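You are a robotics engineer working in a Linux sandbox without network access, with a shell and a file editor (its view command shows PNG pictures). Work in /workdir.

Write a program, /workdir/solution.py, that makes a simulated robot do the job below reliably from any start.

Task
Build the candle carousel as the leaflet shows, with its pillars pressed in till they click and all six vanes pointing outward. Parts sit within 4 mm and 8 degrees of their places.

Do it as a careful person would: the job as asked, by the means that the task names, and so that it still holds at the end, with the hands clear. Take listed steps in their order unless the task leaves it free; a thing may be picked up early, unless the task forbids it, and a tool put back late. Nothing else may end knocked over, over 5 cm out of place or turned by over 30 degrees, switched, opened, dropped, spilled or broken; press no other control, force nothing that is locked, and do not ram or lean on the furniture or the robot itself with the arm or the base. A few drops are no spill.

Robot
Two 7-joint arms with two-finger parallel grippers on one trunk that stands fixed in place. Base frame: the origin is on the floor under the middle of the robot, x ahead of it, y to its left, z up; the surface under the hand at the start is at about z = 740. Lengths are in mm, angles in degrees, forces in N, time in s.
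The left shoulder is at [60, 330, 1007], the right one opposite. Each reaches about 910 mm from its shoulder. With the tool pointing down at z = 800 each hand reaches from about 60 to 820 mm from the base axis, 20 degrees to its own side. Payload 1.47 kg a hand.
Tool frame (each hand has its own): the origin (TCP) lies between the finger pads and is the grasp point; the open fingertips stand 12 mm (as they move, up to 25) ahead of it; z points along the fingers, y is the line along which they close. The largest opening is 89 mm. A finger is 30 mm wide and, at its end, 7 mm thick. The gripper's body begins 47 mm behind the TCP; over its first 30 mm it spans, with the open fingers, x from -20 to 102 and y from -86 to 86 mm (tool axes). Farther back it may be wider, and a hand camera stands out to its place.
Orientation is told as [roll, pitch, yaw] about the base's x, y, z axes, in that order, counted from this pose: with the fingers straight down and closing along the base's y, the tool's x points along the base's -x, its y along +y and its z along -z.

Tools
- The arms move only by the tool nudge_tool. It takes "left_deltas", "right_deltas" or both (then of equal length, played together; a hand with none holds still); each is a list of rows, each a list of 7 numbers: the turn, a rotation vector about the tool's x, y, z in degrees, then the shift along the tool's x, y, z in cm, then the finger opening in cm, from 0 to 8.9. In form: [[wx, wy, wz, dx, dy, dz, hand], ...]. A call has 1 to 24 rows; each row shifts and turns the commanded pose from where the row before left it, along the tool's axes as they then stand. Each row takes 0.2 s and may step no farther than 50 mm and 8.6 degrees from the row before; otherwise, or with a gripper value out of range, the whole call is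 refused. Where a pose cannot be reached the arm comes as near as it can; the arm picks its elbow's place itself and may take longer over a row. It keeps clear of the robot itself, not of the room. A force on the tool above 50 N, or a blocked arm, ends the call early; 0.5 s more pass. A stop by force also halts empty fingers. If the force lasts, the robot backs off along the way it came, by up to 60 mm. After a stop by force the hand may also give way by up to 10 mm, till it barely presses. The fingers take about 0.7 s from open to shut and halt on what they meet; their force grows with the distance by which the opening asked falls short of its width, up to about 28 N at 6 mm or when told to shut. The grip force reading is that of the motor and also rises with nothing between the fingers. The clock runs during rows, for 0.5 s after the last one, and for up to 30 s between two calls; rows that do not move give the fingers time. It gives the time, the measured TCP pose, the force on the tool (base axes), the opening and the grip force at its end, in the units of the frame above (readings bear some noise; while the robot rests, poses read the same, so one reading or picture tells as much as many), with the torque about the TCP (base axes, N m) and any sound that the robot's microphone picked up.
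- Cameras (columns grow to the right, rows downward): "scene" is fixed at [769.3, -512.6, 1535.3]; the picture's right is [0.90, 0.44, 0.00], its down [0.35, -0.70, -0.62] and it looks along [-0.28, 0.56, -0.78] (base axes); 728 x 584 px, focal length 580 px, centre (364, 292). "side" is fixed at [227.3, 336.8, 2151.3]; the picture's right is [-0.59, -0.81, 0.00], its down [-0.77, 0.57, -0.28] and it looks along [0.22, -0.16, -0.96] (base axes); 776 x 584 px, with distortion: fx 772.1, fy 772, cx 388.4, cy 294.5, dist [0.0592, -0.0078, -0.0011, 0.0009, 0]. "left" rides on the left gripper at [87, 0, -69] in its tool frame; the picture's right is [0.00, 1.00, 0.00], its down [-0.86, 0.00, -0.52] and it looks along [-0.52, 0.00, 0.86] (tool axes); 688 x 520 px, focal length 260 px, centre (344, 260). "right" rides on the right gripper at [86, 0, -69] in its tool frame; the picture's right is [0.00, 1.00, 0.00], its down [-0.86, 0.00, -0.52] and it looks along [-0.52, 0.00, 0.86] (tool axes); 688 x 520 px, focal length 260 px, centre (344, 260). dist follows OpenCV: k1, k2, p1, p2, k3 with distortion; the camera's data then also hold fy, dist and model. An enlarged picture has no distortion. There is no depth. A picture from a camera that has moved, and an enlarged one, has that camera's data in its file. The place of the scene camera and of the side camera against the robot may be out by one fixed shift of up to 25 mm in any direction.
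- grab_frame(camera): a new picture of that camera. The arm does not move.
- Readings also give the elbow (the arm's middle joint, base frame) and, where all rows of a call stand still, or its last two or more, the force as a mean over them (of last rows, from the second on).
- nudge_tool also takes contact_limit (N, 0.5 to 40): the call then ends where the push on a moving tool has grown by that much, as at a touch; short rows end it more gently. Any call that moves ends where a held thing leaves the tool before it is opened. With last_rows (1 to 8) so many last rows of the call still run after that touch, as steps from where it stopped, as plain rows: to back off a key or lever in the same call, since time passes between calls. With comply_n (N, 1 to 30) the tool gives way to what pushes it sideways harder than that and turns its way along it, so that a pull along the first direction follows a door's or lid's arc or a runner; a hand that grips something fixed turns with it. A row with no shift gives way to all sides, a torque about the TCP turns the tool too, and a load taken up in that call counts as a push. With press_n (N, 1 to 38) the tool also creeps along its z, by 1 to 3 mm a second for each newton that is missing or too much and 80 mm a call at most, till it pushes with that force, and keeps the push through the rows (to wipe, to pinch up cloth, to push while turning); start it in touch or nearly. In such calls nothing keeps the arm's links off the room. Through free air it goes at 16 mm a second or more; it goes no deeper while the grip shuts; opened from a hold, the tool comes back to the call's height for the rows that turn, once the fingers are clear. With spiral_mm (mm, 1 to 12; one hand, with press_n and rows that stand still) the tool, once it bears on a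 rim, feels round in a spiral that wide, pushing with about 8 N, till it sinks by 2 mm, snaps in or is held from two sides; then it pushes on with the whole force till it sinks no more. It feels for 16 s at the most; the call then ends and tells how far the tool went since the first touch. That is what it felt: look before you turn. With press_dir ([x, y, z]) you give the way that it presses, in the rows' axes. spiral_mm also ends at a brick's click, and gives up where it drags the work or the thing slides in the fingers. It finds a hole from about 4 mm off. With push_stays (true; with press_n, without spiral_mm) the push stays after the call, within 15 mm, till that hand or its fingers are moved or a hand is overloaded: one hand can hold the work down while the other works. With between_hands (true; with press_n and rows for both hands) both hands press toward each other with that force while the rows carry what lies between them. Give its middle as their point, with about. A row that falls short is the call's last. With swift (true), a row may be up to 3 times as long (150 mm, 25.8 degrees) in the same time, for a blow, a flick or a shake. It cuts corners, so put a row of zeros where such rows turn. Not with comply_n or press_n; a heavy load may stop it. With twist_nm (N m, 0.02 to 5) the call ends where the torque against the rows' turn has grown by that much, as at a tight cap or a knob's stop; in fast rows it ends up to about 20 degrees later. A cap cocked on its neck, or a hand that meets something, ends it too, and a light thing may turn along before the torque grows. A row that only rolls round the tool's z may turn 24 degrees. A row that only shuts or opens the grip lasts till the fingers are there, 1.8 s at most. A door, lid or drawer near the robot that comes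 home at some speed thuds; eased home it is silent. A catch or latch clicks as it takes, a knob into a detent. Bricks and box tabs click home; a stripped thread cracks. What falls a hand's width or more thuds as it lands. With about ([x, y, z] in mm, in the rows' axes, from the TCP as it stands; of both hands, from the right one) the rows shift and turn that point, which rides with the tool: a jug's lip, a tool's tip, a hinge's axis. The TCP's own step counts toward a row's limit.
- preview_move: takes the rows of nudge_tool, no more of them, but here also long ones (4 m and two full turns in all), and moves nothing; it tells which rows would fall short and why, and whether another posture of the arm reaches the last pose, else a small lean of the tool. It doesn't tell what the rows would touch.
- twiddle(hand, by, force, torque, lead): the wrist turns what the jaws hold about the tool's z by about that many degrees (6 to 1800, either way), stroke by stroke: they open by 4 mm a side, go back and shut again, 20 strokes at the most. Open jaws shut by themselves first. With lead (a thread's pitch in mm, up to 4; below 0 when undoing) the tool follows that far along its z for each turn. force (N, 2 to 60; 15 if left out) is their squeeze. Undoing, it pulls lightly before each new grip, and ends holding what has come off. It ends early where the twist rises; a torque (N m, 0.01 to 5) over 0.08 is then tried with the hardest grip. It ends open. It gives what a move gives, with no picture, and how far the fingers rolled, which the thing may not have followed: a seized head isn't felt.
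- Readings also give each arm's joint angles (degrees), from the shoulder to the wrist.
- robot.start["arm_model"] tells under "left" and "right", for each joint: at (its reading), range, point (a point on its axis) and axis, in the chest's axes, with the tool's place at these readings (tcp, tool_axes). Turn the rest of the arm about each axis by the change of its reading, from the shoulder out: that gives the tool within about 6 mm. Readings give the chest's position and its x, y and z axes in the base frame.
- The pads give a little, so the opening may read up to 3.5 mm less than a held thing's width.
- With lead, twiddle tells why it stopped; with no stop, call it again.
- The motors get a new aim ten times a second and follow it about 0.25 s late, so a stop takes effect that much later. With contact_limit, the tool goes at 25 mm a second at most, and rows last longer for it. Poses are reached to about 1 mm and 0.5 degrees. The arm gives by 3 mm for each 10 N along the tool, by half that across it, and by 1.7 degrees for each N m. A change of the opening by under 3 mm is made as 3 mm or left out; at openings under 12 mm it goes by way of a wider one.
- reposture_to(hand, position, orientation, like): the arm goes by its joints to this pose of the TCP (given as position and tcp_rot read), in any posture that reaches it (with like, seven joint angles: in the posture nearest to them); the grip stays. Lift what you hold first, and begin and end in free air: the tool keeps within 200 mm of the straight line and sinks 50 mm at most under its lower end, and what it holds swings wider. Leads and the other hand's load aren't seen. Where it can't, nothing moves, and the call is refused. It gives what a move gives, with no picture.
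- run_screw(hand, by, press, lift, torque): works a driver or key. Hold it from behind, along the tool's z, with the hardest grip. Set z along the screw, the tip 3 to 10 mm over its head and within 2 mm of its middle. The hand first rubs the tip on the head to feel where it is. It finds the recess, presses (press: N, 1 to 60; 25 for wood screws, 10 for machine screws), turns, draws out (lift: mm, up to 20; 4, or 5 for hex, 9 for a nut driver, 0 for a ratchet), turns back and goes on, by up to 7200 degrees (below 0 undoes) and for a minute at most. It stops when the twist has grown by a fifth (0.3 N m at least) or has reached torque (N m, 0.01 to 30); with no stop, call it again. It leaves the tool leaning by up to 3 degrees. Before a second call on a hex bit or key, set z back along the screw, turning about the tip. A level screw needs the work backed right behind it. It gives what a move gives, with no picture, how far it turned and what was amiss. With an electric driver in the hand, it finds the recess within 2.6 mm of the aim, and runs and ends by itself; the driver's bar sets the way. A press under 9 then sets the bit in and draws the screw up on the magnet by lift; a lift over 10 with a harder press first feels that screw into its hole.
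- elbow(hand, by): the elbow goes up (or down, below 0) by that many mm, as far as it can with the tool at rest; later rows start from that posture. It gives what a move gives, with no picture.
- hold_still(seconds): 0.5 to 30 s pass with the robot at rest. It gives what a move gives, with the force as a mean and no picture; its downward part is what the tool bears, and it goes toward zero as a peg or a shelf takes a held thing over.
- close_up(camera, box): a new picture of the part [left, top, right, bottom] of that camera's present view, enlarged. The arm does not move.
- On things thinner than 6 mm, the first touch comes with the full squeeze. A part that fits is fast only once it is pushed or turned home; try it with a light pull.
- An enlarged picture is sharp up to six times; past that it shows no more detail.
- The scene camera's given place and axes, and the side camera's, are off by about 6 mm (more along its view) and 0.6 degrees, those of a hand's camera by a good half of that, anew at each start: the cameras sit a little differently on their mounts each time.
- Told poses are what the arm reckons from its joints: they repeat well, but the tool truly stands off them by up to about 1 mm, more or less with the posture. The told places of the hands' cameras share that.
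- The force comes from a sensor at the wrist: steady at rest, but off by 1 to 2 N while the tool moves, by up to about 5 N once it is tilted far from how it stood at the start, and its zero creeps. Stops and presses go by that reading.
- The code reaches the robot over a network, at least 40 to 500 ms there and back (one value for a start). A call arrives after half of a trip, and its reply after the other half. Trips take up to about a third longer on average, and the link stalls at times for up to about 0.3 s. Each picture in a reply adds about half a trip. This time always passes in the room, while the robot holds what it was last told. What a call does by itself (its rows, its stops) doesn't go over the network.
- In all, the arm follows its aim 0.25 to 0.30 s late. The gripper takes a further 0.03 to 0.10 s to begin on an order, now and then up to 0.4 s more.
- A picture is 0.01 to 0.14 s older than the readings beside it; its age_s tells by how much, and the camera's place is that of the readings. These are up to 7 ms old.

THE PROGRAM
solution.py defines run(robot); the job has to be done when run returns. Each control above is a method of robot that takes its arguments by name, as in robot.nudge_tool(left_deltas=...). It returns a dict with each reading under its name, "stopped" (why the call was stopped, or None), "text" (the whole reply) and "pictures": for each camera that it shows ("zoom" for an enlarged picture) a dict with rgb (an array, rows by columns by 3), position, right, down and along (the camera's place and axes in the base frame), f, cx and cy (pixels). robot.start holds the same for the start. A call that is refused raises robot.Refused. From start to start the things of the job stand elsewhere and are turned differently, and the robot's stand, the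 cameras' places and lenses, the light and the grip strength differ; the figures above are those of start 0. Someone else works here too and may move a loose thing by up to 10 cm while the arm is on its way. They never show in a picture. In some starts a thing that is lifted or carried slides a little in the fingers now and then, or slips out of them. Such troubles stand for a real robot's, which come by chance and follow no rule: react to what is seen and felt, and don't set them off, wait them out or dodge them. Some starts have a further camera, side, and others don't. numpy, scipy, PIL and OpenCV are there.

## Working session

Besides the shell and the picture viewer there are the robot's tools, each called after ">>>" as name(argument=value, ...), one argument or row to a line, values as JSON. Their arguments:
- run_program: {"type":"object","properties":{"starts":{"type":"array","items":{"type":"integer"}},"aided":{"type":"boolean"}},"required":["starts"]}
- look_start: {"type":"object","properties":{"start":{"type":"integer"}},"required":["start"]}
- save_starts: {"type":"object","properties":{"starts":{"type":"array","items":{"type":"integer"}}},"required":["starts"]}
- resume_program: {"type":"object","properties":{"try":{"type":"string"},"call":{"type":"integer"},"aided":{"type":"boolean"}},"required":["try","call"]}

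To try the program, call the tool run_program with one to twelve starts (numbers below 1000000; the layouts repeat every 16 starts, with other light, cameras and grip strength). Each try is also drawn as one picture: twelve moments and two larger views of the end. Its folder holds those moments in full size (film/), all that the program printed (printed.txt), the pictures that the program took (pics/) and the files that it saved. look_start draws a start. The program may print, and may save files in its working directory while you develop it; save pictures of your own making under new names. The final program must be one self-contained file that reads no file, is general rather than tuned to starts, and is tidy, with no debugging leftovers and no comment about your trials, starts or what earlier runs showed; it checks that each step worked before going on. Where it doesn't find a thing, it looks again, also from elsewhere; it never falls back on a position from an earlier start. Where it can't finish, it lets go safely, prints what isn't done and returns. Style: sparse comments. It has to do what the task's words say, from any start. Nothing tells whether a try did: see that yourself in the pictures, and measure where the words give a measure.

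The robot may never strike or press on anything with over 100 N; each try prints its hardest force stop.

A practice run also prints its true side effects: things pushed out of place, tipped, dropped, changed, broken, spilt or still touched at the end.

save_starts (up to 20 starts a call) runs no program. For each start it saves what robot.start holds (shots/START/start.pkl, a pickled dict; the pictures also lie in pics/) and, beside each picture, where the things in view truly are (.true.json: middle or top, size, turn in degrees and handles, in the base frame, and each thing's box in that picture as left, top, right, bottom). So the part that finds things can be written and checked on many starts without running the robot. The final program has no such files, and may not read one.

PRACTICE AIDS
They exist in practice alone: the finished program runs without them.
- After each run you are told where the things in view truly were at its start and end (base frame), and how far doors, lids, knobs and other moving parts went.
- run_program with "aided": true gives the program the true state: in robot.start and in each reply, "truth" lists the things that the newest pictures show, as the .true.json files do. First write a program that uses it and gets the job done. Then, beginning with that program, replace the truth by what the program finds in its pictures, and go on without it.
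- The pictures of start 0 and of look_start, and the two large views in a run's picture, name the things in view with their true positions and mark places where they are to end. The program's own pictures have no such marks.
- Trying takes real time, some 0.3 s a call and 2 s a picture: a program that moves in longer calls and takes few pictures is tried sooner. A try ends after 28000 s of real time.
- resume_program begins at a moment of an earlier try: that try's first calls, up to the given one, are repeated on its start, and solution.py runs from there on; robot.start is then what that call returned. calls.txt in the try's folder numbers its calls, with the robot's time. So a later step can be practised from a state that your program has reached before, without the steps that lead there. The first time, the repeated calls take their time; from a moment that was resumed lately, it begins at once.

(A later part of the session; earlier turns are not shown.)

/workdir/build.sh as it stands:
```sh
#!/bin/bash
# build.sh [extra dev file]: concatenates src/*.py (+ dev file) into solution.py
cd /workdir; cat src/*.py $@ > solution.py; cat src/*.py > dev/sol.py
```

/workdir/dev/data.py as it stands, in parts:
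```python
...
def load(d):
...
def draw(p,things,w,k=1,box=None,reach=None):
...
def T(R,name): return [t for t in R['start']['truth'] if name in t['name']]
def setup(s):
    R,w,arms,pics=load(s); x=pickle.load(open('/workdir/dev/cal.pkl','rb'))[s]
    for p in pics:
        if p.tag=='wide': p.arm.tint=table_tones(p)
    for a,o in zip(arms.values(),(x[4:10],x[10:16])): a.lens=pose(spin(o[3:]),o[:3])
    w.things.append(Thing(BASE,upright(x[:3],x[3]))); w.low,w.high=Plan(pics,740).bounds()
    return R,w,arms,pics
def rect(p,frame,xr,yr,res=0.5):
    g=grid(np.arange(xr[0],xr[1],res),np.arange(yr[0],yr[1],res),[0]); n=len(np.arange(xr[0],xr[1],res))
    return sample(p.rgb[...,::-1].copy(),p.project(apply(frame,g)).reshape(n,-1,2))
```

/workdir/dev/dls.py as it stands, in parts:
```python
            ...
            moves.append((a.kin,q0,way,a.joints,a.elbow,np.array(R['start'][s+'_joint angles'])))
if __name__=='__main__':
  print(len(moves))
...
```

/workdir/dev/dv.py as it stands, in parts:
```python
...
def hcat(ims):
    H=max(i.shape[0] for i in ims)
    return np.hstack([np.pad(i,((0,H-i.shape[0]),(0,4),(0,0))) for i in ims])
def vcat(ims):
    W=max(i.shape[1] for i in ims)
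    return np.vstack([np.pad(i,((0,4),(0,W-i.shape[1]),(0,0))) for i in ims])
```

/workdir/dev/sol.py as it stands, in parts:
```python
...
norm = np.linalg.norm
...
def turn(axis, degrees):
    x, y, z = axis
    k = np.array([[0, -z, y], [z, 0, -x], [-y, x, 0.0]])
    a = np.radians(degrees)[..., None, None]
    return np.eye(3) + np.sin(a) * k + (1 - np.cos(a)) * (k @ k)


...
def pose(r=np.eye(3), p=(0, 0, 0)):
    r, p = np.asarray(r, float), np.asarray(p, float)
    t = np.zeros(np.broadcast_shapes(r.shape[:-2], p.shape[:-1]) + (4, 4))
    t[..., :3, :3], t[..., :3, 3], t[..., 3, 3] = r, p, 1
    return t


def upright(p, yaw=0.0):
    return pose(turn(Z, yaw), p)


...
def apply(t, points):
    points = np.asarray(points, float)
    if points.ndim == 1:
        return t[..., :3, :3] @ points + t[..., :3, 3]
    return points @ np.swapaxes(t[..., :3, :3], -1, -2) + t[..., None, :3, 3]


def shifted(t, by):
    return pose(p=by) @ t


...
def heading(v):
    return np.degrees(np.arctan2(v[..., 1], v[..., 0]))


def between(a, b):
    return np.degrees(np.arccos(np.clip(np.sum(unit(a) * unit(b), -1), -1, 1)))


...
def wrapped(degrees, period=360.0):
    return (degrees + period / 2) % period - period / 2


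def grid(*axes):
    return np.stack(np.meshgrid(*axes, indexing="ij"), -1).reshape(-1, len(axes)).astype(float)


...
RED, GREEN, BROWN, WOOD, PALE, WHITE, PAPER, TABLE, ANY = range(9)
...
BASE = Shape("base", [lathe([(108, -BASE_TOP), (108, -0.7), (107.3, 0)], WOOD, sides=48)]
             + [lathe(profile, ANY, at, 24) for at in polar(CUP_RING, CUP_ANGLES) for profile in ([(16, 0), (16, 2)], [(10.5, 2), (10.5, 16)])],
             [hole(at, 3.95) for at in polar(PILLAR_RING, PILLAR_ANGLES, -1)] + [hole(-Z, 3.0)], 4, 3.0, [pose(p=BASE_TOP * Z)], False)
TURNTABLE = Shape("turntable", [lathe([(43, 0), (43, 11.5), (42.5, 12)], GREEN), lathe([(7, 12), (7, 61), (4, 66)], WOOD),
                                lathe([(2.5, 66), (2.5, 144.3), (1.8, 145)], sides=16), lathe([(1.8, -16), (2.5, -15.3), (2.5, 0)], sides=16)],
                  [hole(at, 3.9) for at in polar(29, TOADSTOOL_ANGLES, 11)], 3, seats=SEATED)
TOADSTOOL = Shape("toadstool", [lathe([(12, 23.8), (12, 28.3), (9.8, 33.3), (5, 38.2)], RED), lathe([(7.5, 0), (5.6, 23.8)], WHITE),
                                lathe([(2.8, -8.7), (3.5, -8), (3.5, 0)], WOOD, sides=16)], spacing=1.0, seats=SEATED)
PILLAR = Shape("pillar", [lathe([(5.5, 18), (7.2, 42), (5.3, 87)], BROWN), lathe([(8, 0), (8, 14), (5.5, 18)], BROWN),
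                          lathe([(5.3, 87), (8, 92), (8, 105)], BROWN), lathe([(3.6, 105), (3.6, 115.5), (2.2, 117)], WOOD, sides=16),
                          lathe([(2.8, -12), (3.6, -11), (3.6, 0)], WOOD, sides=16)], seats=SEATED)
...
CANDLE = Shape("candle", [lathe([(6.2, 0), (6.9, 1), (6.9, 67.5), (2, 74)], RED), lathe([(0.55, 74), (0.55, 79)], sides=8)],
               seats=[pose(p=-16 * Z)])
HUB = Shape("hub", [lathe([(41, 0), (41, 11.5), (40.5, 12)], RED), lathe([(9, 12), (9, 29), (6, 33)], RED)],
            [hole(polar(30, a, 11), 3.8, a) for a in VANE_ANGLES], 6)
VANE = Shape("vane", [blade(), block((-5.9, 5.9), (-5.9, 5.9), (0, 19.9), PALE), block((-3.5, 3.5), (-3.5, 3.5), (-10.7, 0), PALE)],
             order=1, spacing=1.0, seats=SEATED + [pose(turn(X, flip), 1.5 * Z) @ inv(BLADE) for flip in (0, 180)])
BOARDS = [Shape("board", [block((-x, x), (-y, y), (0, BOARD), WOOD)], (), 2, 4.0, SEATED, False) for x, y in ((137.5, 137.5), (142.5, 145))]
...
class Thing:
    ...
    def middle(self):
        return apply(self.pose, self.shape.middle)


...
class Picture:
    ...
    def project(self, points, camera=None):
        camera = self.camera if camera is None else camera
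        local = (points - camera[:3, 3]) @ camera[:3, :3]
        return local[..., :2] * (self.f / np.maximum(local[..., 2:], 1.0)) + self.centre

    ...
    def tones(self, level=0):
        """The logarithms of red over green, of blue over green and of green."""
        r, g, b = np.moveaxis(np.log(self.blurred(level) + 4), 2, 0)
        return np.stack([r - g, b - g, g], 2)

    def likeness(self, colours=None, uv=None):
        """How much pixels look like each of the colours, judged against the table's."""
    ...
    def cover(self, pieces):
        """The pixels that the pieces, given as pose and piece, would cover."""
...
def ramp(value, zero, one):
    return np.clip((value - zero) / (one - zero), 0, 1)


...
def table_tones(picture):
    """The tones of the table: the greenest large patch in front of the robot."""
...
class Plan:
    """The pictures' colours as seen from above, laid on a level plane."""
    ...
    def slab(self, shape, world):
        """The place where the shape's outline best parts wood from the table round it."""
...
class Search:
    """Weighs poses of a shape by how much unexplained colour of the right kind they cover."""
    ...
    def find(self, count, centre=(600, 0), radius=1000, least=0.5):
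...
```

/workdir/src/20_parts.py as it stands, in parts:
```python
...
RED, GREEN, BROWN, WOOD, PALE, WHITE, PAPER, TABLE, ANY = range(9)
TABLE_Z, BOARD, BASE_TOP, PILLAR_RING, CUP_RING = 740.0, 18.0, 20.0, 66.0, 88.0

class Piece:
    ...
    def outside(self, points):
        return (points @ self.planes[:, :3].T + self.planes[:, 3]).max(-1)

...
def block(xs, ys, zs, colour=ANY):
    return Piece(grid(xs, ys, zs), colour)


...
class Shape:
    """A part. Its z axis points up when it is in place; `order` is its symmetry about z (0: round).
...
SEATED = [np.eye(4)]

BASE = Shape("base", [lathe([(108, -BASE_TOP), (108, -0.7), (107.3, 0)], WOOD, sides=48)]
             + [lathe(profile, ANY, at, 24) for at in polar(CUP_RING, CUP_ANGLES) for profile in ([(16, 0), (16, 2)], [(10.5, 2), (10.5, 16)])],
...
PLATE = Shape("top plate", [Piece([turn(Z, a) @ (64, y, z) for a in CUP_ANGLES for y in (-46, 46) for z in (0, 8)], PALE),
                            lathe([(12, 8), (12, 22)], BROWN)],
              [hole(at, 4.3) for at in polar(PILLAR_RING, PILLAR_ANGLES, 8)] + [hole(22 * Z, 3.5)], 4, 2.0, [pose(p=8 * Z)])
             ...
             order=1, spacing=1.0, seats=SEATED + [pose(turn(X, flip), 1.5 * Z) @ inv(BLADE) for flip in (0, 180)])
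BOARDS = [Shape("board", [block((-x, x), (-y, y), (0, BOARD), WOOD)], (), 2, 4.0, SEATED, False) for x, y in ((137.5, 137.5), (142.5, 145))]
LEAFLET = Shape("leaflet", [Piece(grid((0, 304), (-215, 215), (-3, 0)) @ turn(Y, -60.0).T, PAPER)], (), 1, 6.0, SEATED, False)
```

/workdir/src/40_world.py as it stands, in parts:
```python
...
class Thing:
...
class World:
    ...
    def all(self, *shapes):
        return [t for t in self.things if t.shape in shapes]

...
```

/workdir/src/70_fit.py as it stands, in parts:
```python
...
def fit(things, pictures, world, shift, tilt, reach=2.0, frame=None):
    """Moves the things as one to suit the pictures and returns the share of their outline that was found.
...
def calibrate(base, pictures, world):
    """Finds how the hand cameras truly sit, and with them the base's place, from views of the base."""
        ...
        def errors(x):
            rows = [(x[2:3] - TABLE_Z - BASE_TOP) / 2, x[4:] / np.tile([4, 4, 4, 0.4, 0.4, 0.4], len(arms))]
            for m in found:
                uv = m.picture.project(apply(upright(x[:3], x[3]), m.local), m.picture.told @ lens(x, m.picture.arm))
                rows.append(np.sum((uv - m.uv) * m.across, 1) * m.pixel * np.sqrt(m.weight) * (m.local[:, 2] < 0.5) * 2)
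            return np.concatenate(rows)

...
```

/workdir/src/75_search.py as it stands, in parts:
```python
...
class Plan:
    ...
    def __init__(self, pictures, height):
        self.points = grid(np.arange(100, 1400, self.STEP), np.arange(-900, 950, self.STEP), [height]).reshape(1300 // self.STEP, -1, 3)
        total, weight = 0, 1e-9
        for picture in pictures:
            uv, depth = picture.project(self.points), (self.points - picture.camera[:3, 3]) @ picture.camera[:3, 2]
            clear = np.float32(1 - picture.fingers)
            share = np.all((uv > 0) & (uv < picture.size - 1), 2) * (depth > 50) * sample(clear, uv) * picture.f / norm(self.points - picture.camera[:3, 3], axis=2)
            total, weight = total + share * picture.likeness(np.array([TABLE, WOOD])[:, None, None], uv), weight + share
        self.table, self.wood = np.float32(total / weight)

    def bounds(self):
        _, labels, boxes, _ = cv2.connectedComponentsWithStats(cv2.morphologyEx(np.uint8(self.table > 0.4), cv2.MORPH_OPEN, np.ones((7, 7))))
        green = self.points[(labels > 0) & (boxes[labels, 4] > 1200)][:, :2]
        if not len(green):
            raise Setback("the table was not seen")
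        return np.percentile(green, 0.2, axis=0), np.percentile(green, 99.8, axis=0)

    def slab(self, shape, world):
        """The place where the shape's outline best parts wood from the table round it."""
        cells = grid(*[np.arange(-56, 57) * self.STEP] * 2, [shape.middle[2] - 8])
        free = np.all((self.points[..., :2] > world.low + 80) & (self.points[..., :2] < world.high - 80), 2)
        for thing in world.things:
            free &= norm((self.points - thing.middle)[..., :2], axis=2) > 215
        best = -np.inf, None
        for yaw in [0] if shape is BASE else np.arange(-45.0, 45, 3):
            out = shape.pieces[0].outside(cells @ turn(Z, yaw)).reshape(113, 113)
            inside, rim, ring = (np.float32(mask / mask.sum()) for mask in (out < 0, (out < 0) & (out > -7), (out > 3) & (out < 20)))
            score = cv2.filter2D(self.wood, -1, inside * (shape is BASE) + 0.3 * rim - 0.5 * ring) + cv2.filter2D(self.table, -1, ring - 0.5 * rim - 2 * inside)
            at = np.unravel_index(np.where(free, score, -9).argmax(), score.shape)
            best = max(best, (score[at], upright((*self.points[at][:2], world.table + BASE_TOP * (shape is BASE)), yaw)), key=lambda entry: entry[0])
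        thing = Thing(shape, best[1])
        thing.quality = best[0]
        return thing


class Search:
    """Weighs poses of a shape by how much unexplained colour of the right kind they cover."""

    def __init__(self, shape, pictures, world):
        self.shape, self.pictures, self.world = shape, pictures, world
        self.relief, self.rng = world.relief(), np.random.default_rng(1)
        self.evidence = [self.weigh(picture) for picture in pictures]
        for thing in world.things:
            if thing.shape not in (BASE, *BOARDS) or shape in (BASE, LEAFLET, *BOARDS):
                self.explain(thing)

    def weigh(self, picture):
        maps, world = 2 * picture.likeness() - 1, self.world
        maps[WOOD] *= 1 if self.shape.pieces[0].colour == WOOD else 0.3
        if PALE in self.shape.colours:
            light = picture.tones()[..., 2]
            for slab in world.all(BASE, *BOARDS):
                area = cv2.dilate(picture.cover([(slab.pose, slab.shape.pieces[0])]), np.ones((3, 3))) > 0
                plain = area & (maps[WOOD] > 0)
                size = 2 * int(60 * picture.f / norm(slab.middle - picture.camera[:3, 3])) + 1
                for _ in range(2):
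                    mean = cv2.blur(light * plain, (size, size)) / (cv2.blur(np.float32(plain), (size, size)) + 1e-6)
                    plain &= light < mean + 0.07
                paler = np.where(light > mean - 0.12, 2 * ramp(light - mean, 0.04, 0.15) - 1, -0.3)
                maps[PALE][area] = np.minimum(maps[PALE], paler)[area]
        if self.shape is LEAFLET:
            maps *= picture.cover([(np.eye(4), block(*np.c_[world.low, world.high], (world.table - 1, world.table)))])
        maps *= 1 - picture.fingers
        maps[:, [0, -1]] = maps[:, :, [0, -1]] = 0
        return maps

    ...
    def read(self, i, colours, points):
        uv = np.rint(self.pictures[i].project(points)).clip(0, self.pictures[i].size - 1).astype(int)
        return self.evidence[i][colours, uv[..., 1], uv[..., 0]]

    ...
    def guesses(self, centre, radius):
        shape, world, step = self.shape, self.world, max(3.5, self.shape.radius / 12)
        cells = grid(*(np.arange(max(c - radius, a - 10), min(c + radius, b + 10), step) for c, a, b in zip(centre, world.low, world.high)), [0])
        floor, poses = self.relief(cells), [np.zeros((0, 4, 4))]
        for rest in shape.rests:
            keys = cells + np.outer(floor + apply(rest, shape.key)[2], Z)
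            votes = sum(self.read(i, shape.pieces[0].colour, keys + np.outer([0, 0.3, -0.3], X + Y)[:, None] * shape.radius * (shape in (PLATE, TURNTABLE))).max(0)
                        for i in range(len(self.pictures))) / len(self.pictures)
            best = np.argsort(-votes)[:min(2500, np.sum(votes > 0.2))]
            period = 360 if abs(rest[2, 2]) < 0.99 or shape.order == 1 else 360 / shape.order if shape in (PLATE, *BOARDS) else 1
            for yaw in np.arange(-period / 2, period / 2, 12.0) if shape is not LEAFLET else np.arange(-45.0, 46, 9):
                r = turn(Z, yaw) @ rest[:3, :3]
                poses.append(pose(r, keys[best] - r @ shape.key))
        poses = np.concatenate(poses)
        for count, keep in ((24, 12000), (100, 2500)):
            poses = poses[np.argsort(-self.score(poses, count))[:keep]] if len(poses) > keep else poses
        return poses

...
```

View /workdir/v/a.png

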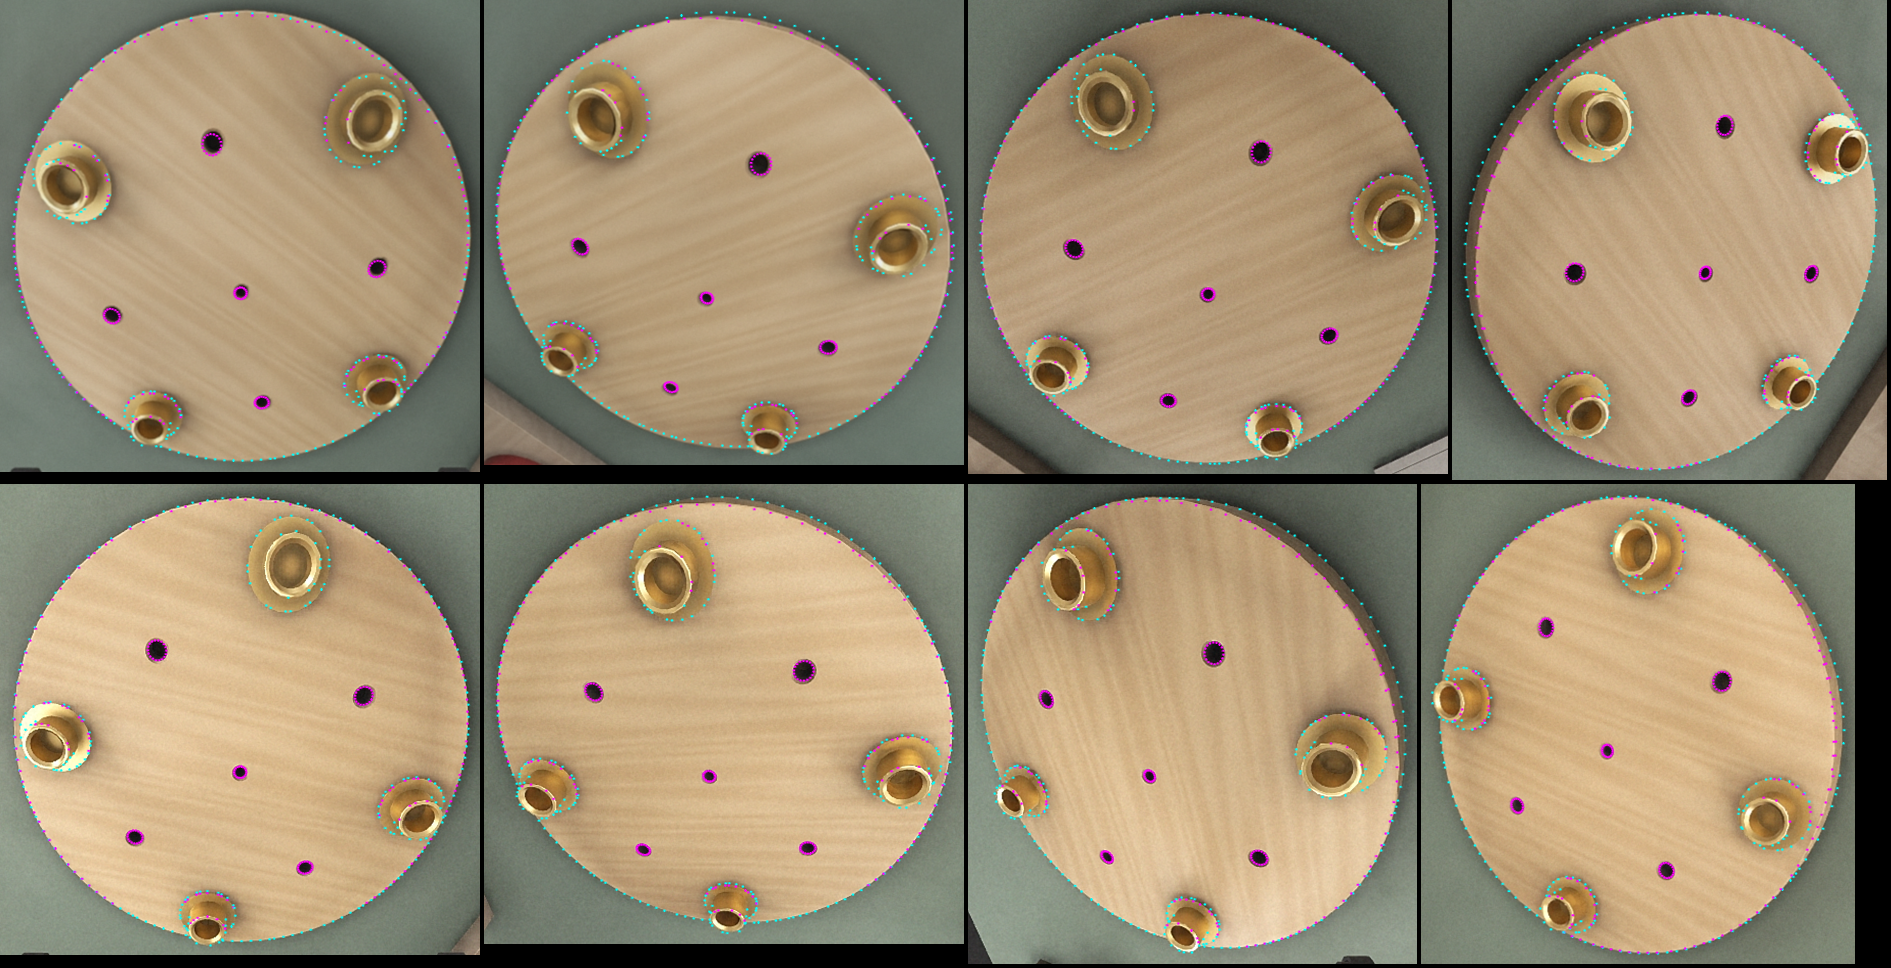

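```bash
cd /workdir/dev && cat > t6.py <<'EOF'
from data import *
ims=[];r2=[]
for s,k in ((8,2),(9,5),(6,2),(12,2)):
    R,w,arms,pics=setup(s); sv=[p for p in pics if p.tag!='cal']
    ims.append(draw(sv[k],w.things,w,480,apply(w.things[0].pose,BASE.sparse)))
    print(sv[k].f,sv[k].centre,sv[k].entry['shot'].get('age_s'))
for s in (15,9):
    R,w,arms,pics=setup(s); sv=[p for p in pics if p.tag=='survey']
    plan=Plan(sv,757)
    for i in range(2): w.things.append(plan.slab(BOARDS[1],w))
    for b in sorted(w.things[1:],key=lambda t:-t.middle[1]):
        p=sv[0] if b.middle[1]>w.things[0].middle[1] else sv[4]
        im=rect(p,shifted(b.pose,18*Z),(-160,160),(-160,160),2/3)
        for v in range(-150,151,10):
            c=int((v+160)*1.5); L=480 if v%150==0 else 8
            cv2.line(im,(c,0),(c,L),(0,255,255),1); cv2.line(im,(0,c),(L,c),(0,255,255),1)
        r2.append(im)
cv2.imwrite('../v/a.png',vcat([hcat(ims),hcat(r2)]))
EOF
python t6.py
```

```text
431.5 [310.3 421.5] 0.09
424.4 [377.  411.5] 0.109
431.5 [315.3 431.4] 0.028
432.6 [309.3 414.4] 0.1
```

View /workdir/v/a.png

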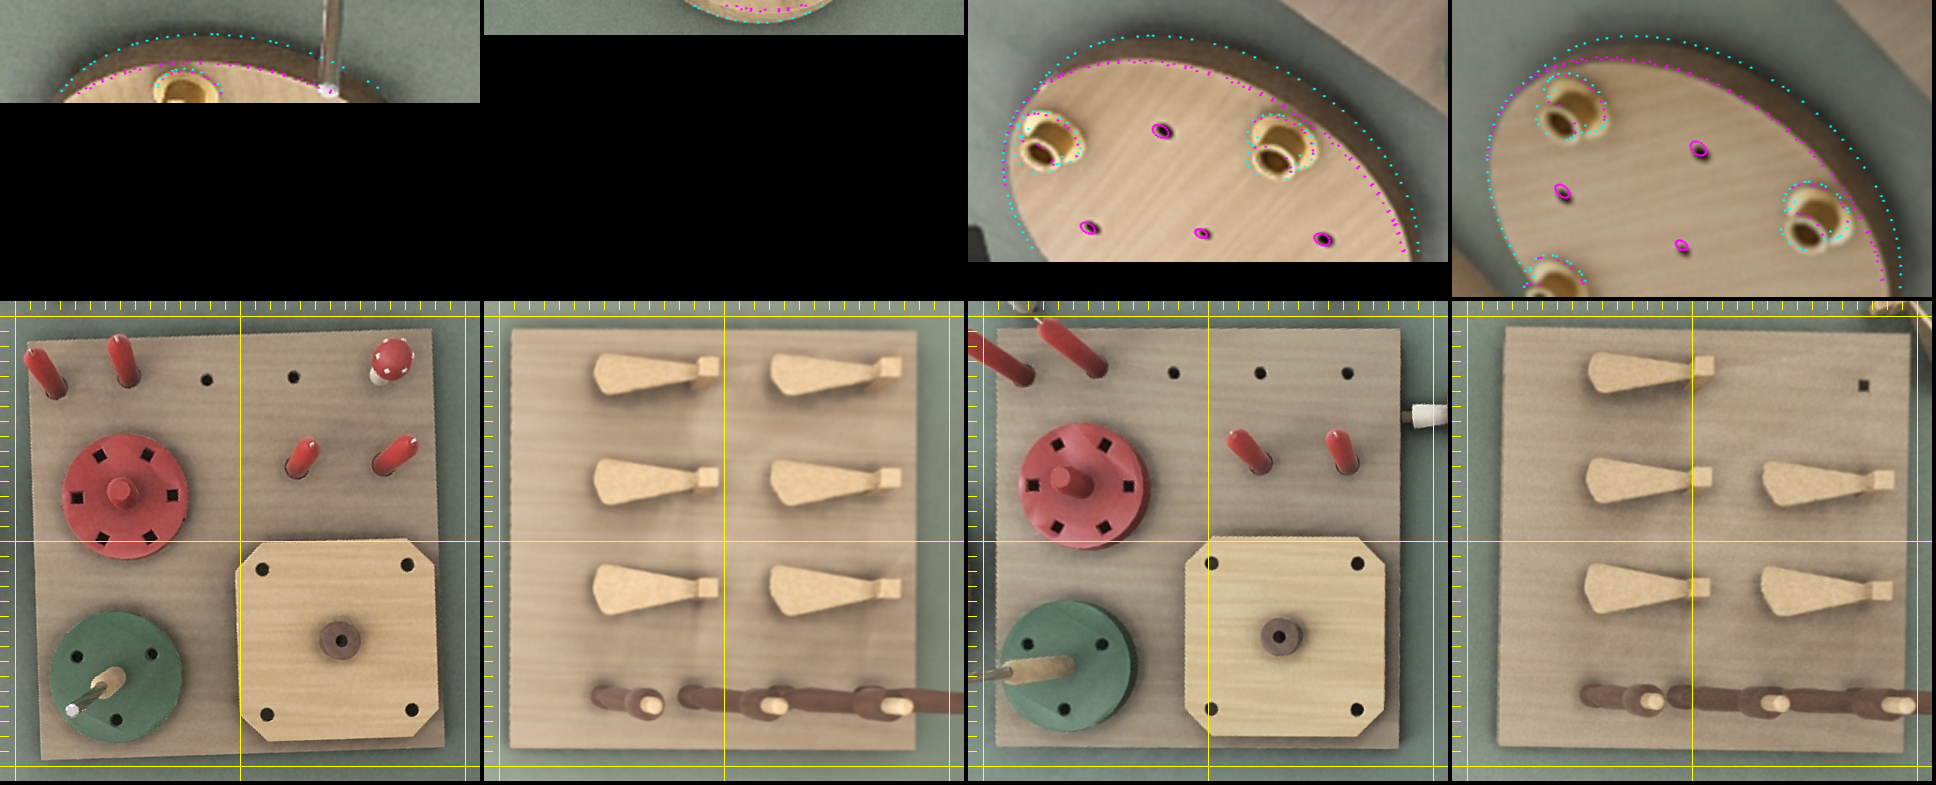

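```bash
cd /workdir && python - <<'EOF'
s=open('src/75_search.py').read()
a=s.index('    def slab('); b=s.index('class Search')
new='''    def place(self, shape, world):
        """The base, a board or the leaflet, where its outline best parts its colour from the table's."""
        cells = grid(*[np.arange(-64, 65) * self.STEP] * 2, [shape.middle[2] - 8]).reshape(129, 129, 3)
        free = np.all((self.points[..., :2] > world.low + 80) & (self.points[..., :2] < world.high - 100), 2)
        for thing in world.all(BASE, BOARD) if shape is not LEAFLET else ():
            free &= norm((self.points - thing.middle)[..., :2], axis=2) > 215
        best = Thing(shape, None)
        for yaw in [0] if shape is BASE else np.arange(-45.0, 45, 3):
            local = cells @ turn(Z, yaw)
            out, edge = shape.pieces[0].outside(local), True
            if shape is LEAFLET:
                out, edge = np.maximum(-local[..., 0], np.abs(local[..., 1]) - 215), local[..., 0] < 25
            inside, rim, ring = (np.float32(mask / mask.sum()) for mask in (edge & (out < 0), edge & (out < 0) & (out > -7), edge & (out > 3) & (out < 20)))
            score = cv2.filter2D(self.paper if shape is LEAFLET else self.wood, -1, inside * (shape is not BOARD) + 0.3 * rim - 0.5 * ring)
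            score = free * (score + cv2.filter2D(self.table, -1, ring - 0.5 * rim - 2 * inside))
            if score.max() > best.quality:
                at = self.points.reshape(-1, 3)[score.argmax()]
                best.pose, best.quality = upright((*at[:2], world.table + BASE_TOP * (shape is BASE)), yaw), score.max()
        return best


'''
s=s[:a]+new+s[b:]
s=s.replace("np.array([TABLE, WOOD])","np.array([TABLE, WOOD, PAPER])").replace("self.table, self.wood =","self.table, self.wood, self.paper =")
s=s.replace('''        if self.shape is LEAFLET:
            maps *= picture.cover([(np.eye(4), block(*np.c_[world.low, world.high], (world.table - 1, world.table)))])
''','')
s=s.replace("            if thing.shape not in (BASE, *BOARDS) or shape in (BASE, LEAFLET, *BOARDS):","            if thing.shape not in (BASE, BOARD, LEAFLET):")
s=s.replace("maps[WOOD] *= 1 if self.shape.pieces[0].colour == WOOD else 0.3","maps[WOOD] *= 0.3")
s=s.replace("(PLATE, *BOARDS)","(PLATE,)").replace("shape in (PLATE,)","shape is PLATE").replace(" if shape is not LEAFLET else np.arange(-45.0, 46, 9)","")
s=s.replace("*BOARDS","BOARD")
open('src/75_search.py','w').write(s)
s=open('src/20_parts.py').read()
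s=s.replace("TABLE_Z, BOARD, BASE_TOP","TABLE_Z, BOARD_TOP, BASE_TOP")
a=s.index("BOARDS = "); b=s.index("LEAFLET = ")
s=s[:a]+'BOARD = Shape("board", [block((-140, 140), (-135, 135), (0, BOARD_TOP), WOOD)], (), 2, 4.0, SEATED, False)\n'+s[b:]
s=s.replace("[(108, -BASE_TOP), (108, -0.7), (107.3, 0)]","[(107, -BASE_TOP), (108, 1 - BASE_TOP), (108, -0.8), (107.2, 0)]")
open('src/20_parts.py','w').write(s)
s=open('src/40_world.py').read().replace("*BOARDS","BOARD"); open('src/40_world.py','w').write(s)
s=open('src/70_fit.py').read().replace("(m.local[:, 2] < 0.5) * 2","(np.abs(m.local[:, 2] + 1) < 1.5) * 2"); open('src/70_fit.py','w').write(s)
EOF
./build.sh; cd dev; cat > t5.py <<'EOF'
from data import *
ims=[];out={};slabs={}
for s in range(16):
    R,w,arms,pics=load(s); b=T(R,'base')[0]; t=time.time()
    wide=[p for p in pics if p.tag=='wide']
    for p in wide: p.arm.tint=table_tones(p)
    w.low,w.high=Plan(wide,740).bounds(); l0=np.r_[w.low,w.high]
    plan=Plan(wide,757)
    for sh in (BASE,BOARD,BOARD): w.things.append(plan.place(sh,w))
    w.things.append(Plan(wide,740).place(LEAFLET,w)); f=w.things[-1]
    q0=[t.quality for t in w.things]
    base=w.things[0]
    x,rms=calibrate(base,[p for p in pics if p.tag=='cal'],w); out[s]=x
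    w.low,w.high=Plan(pics,740).bounds()
    sv=[p for p in pics if p.tag!='cal']
    q=[fit([k],sv,w,(10,10,.1),(.01,.01,4),10) for k in w.things[1:]]
    slabs[s]=[t.pose for t in w.things[1:]]
    print(s,np.round(q0,2),np.round(q,2),x[:3]-[*b['centre'][:2],760],'%.1f'%wrapped(x[3]-b['yaw'],90),'%.2f %.1fs'%(rms,time.time()-t),np.r_[f.pose[:2,3]-x[:2],heading(f.pose[:3,0])].round())
    ims.append(draw(sv[0],w.things,w,0.6))
cv2.imwrite('../v/a.png',vcat([hcat(ims[i:i+4]) for i in range(0,16,4)]))
pickle.dump(out,open('cal.pkl','wb')); pickle.dump(slabs,open('slabs.pkl','wb'))
EOF
python t5.py
```

```text
0 [2.05 1.01 0.74 1.6 ] [0.78 0.64 0.73] [-0.56 -0.56  0.45] -0.6 0.17 4.0s [216. 236.   7.]
1 [2.11 0.97 0.89 1.66] [0.76 0.61 0.63] [0.1  0.6  0.51] 0.3 0.28 4.0s [231. 246.  -1.]
2 [2.13 0.97 0.97 2.11] [0.61 0.56 0.67] [-0.5  -0.55 -0.08] 0.5 0.30 3.7s [204. 149.  12.]
3 [1.97 0.83 0.7  1.46] [0.68 0.65 0.45] [-0.72 -0.33 -0.2 ] 0.4 0.21 3.8s [260. 288.   3.]
4 [1.83 0.88 0.76 1.85] [0.72 0.69 0.69] [-0.96 -0.56  0.55] 0.2 0.21 3.7s [256. 231.   5.]
5 [1.99 0.92 0.86 1.94] [0.63 0.56 0.38] [-0.15 -1.31 -1.19] -1.1 0.34 3.7s [182. 213.  -7.]
6 [2.06 1.01 0.72 1.76] [0.73 0.68 0.73] [ 0.28 -0.26  0.17] 0.3 0.24 3.7s [178. 250.   2.]
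7 [2.18 0.94 0.85 1.51] [0.74 0.76 0.41] [ 0.24 -0.23  0.53] -0.4 0.24 3.5s [191. 219.  -2.]
8 [1.82 1.03 0.78 1.67] [0.77 0.73 0.71] [ 0.45 -0.38  0.1 ] 0.1 0.18 3.9s [215. 216. -10.]
9 [2.04 1.04 0.96 1.95] [0.71 0.74 0.51] [-0.43 -0.66  0.55] -0.2 0.20 3.8s [249. 157.   4.]
10 [1.99 0.93 0.89 2.  ] [0.64 0.59 0.57] [-0.9  -0.16 -0.01] -0.1 0.27 3.8s [200. 242.  -0.]
11 [1.98 0.99 0.88 1.39] [0.64 0.74 0.5 ] [-1.33  1.3   0.43] 0.0 0.19 3.9s [244. 249.   4.]
12 [1.88 0.88 0.62 1.55] [0.69 0.65 0.37] [ 0.07 -0.82  0.88] 0.5 0.20 4.1s [226. 207.  -9.]
13 [1.9  0.86 0.68 1.69] [0.77 0.72 0.62] [-1.04 -0.65 -0.21] 0.4 0.25 4.0s [205. 296.   3.]
14 [1.88 0.97 0.81 1.68] [0.7  0.57 0.42] [ 0.68 -0.38  1.11] -0.5 0.27 3.9s [188. 294.   6.]
15 [1.91 1.11 0.73 1.85] [0.85 0.82 0.78] [-0.11 -0.58  0.21] 0.3 0.17 3.6s [225. 162.   2.]
```

View /workdir/v/a.png

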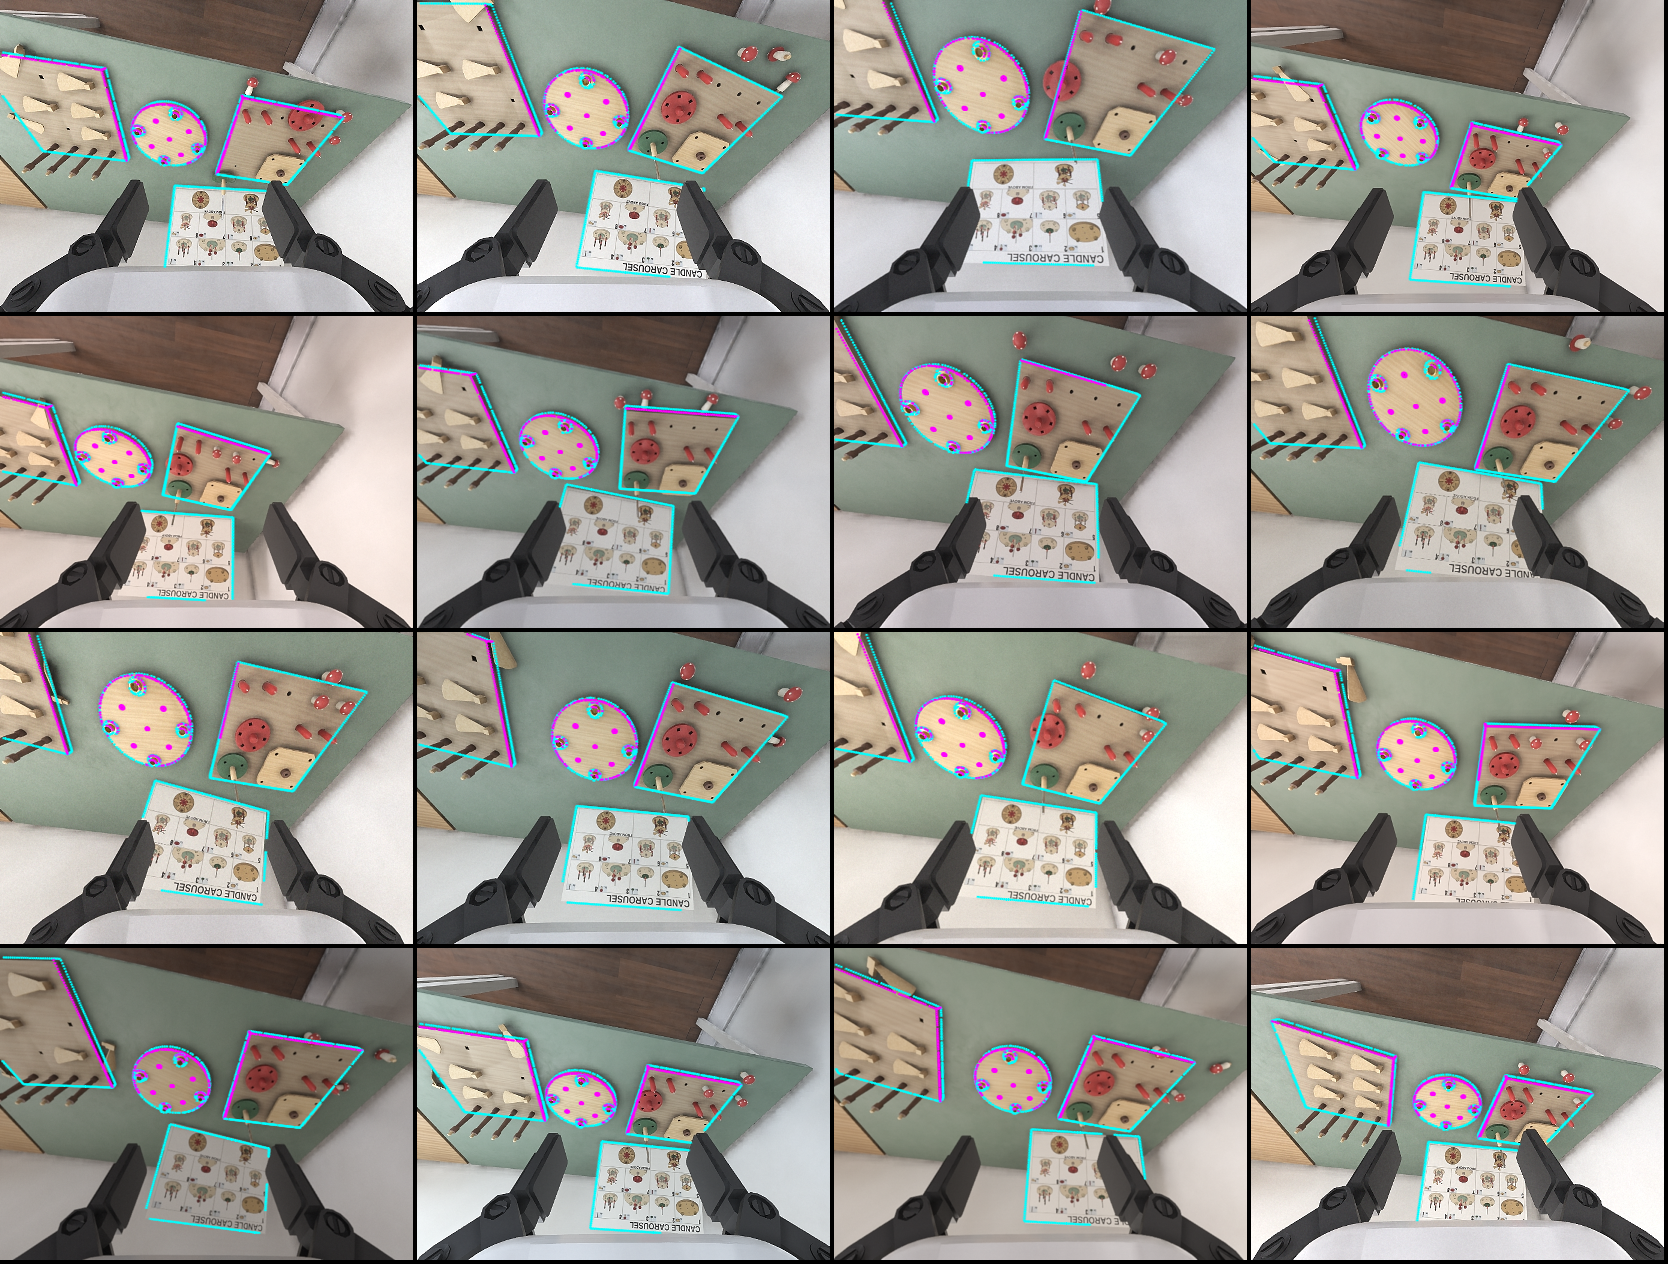

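```bash
cd /workdir/dev && cat >> data.py <<'EOF'
def full(s):
    R,w,arms,pics=setup(s)
    for sh,p in zip((BOARD,BOARD,LEAFLET),pickle.load(open('/workdir/dev/slabs.pkl','rb'))[s]): w.things.append(Thing(sh,p))
    return R,w,arms,pics
NAME={PLATE:'plate',TURNTABLE:'turntable',HUB:'hub',PILLAR:'pillar',CANDLE:'candle',TOADSTOOL:'toadstool',VANE:'vane'}
def centre(t):
    v=apply(t.pose,t.shape.corners); return (v.min(0)+v.max(0))/2
EOF
cat > t7.py <<'EOF'
from data import *
import sys
from multiprocessing import Pool
def one(s):
    cv2.setNumThreads(1)
    R,w,arms,pics=full(s); line='%d'%s; ims=[]
    L,Rb=sorted(w.all(BOARD),key=lambda t:-t.middle[1])
    for sh,n,b,side in ((PLATE,1,L,'left'),(TURNTABLE,1,L,'left'),(HUB,1,L,'left'),(CANDLE,4,L,'left'),(TOADSTOOL,3,L,'left'),(PILLAR,4,Rb,'right'),(VANE,6,Rb,'right')):
        ps=[p for p in pics if p.arm.side==side and p.tag!='cal']; t0=time.time()
        f=Search(sh,ps,w).find(n,b.middle[:2],300)
        line+=' | %s %d %.1fs'%(NAME[sh][:4],len(f),time.time()-t0)
        tr=T(R,NAME[sh])
        for t in f:
            line+=' %d'%(t.quality*100)
            if tr:
                k=min(tr,key=lambda k:norm(k['centre']-t.middle)); e=norm(k['centre']-t.middle); dt=between(t.pose[:3,2],Z)-k['tilt']
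                if (e>3 or abs(dt)>5) and not (sh is CANDLE and e>40): line+='(e%.0f t%.0f/%d)'%(e,between(t.pose[:3,2],Z),k['tilt'])
    pickle.dump([(t.shape.name,t.pose) for t in w.things],open('found%d.pkl'%s,'wb'))
    for side in ('left','right'):
        p=[p for p in pics if p.arm.side==side and p.tag=='survey'][0]; ims.append(draw(p,w.things[4:],w,1.4))
    cv2.imwrite('../v/f%d.png'%s,hcat(ims))
    return line
if __name__=='__main__':
    with Pool(2) as P:
        for l in P.imap(one,[int(a) for a in sys.argv[1:]] or range(16)): print(l,flush=True)
EOF
export OPENBLAS_NUM_THREADS=1; time python t7.py 0 1 2 3
```

```text
0 | plat 1 2.0s 61(e16 t175/0) | turn 1 1.4s 75 | hub 1 1.4s 80 | cand 4 1.4s 82 86 84 83 | toad 3 1.0s 83 81 82 | pill 0 2.7s | vane 6 10.5s 84 84 83 77 82 85
1 | plat 1 2.0s 60 | turn 1 1.3s 71(e3 t2/0) | hub 1 1.3s 80 | cand 4 1.0s 81 86 85 88 | toad 3 1.0s 84 76 84 | pill 0 2.8s | vane 6 11.1s 79 81 76 78 78 73
2 | plat 1 2.1s 76(e15 t180/0) | turn 1 1.3s 54(e5 t4/0) | hub 1 1.4s 80(e24 t173/0) | cand 4 1.5s 81 71(e6 t2/0) 75 69 | toad 3 1.3s 70(e2 t12/0) 62(e8 t31/0) 73 | pill 4 1.9s 71 73 77 67 | vane 5 10.6s 72 74 78 74 67
3 | plat 1 2.2s 74(e4 t0/0) | turn 1 1.4s 64(e6 t4/0) | hub 1 1.4s 72(e3 t1/0) | cand 4 1.6s 69 78 79 73 | toad 3 1.6s 76 81(e4 t10/0) 74(e3 t5/0) | pill 1 3.4s 85 | vane 6 10.4s 83 82 84 84 84 77
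real	0m45.441s
user	1m25.937s
sys	0m1.572s
```

View /workdir/v/f0.png

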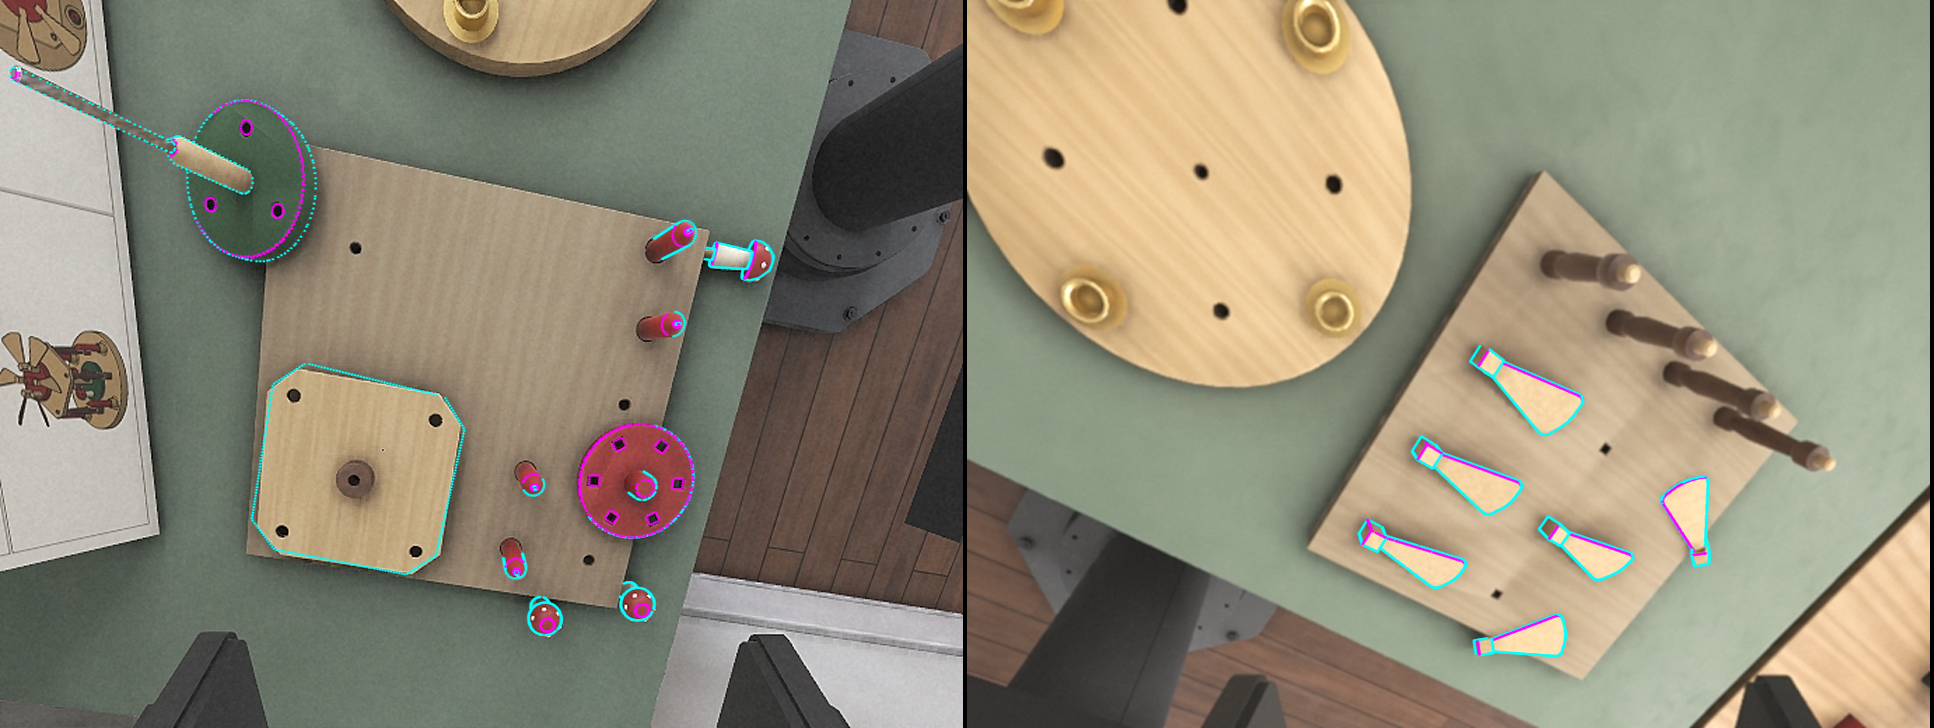

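```bash
cd /workdir/dev && cat > t8.py <<'EOF'
from data import *
ims=[]
for s in (0,1,3,7,12,15):
    R,w,arms,pics=full(s)
    Rb=min(w.all(BOARD),key=lambda t:t.middle[1])
    p=[p for p in pics if p.arm.side=='right' and p.tag=='survey'][1]
    uv=p.project(apply(Rb.pose,grid((60,140),(-130,130),(18,140)))); lo=np.maximum(uv.min(0),0).astype(int); hi=uv.max(0).astype(int)
    c=lambda im: cv2.resize(im[lo[1]:hi[1],lo[0]:hi[0]],(300,260),interpolation=cv2.INTER_AREA)
    t=p.tones()-p.arm.tint
    g=lambda v,a,b: cv2.applyColorMap(np.uint8(255*ramp(v,a,b)),cv2.COLORMAP_TURBO)
    ims.append(vcat([c(p.rgb[...,::-1].copy()),c(g(t[...,0],0,.5)),c(g(t[...,1],-.2,.1)),c(g(t[...,2],-1,.5)),c(g(p.likeness()[BROWN],0,1))]))
cv2.imwrite('../v/a.png',hcat(ims))
EOF
python t8.py
```

```text
(no output)
```

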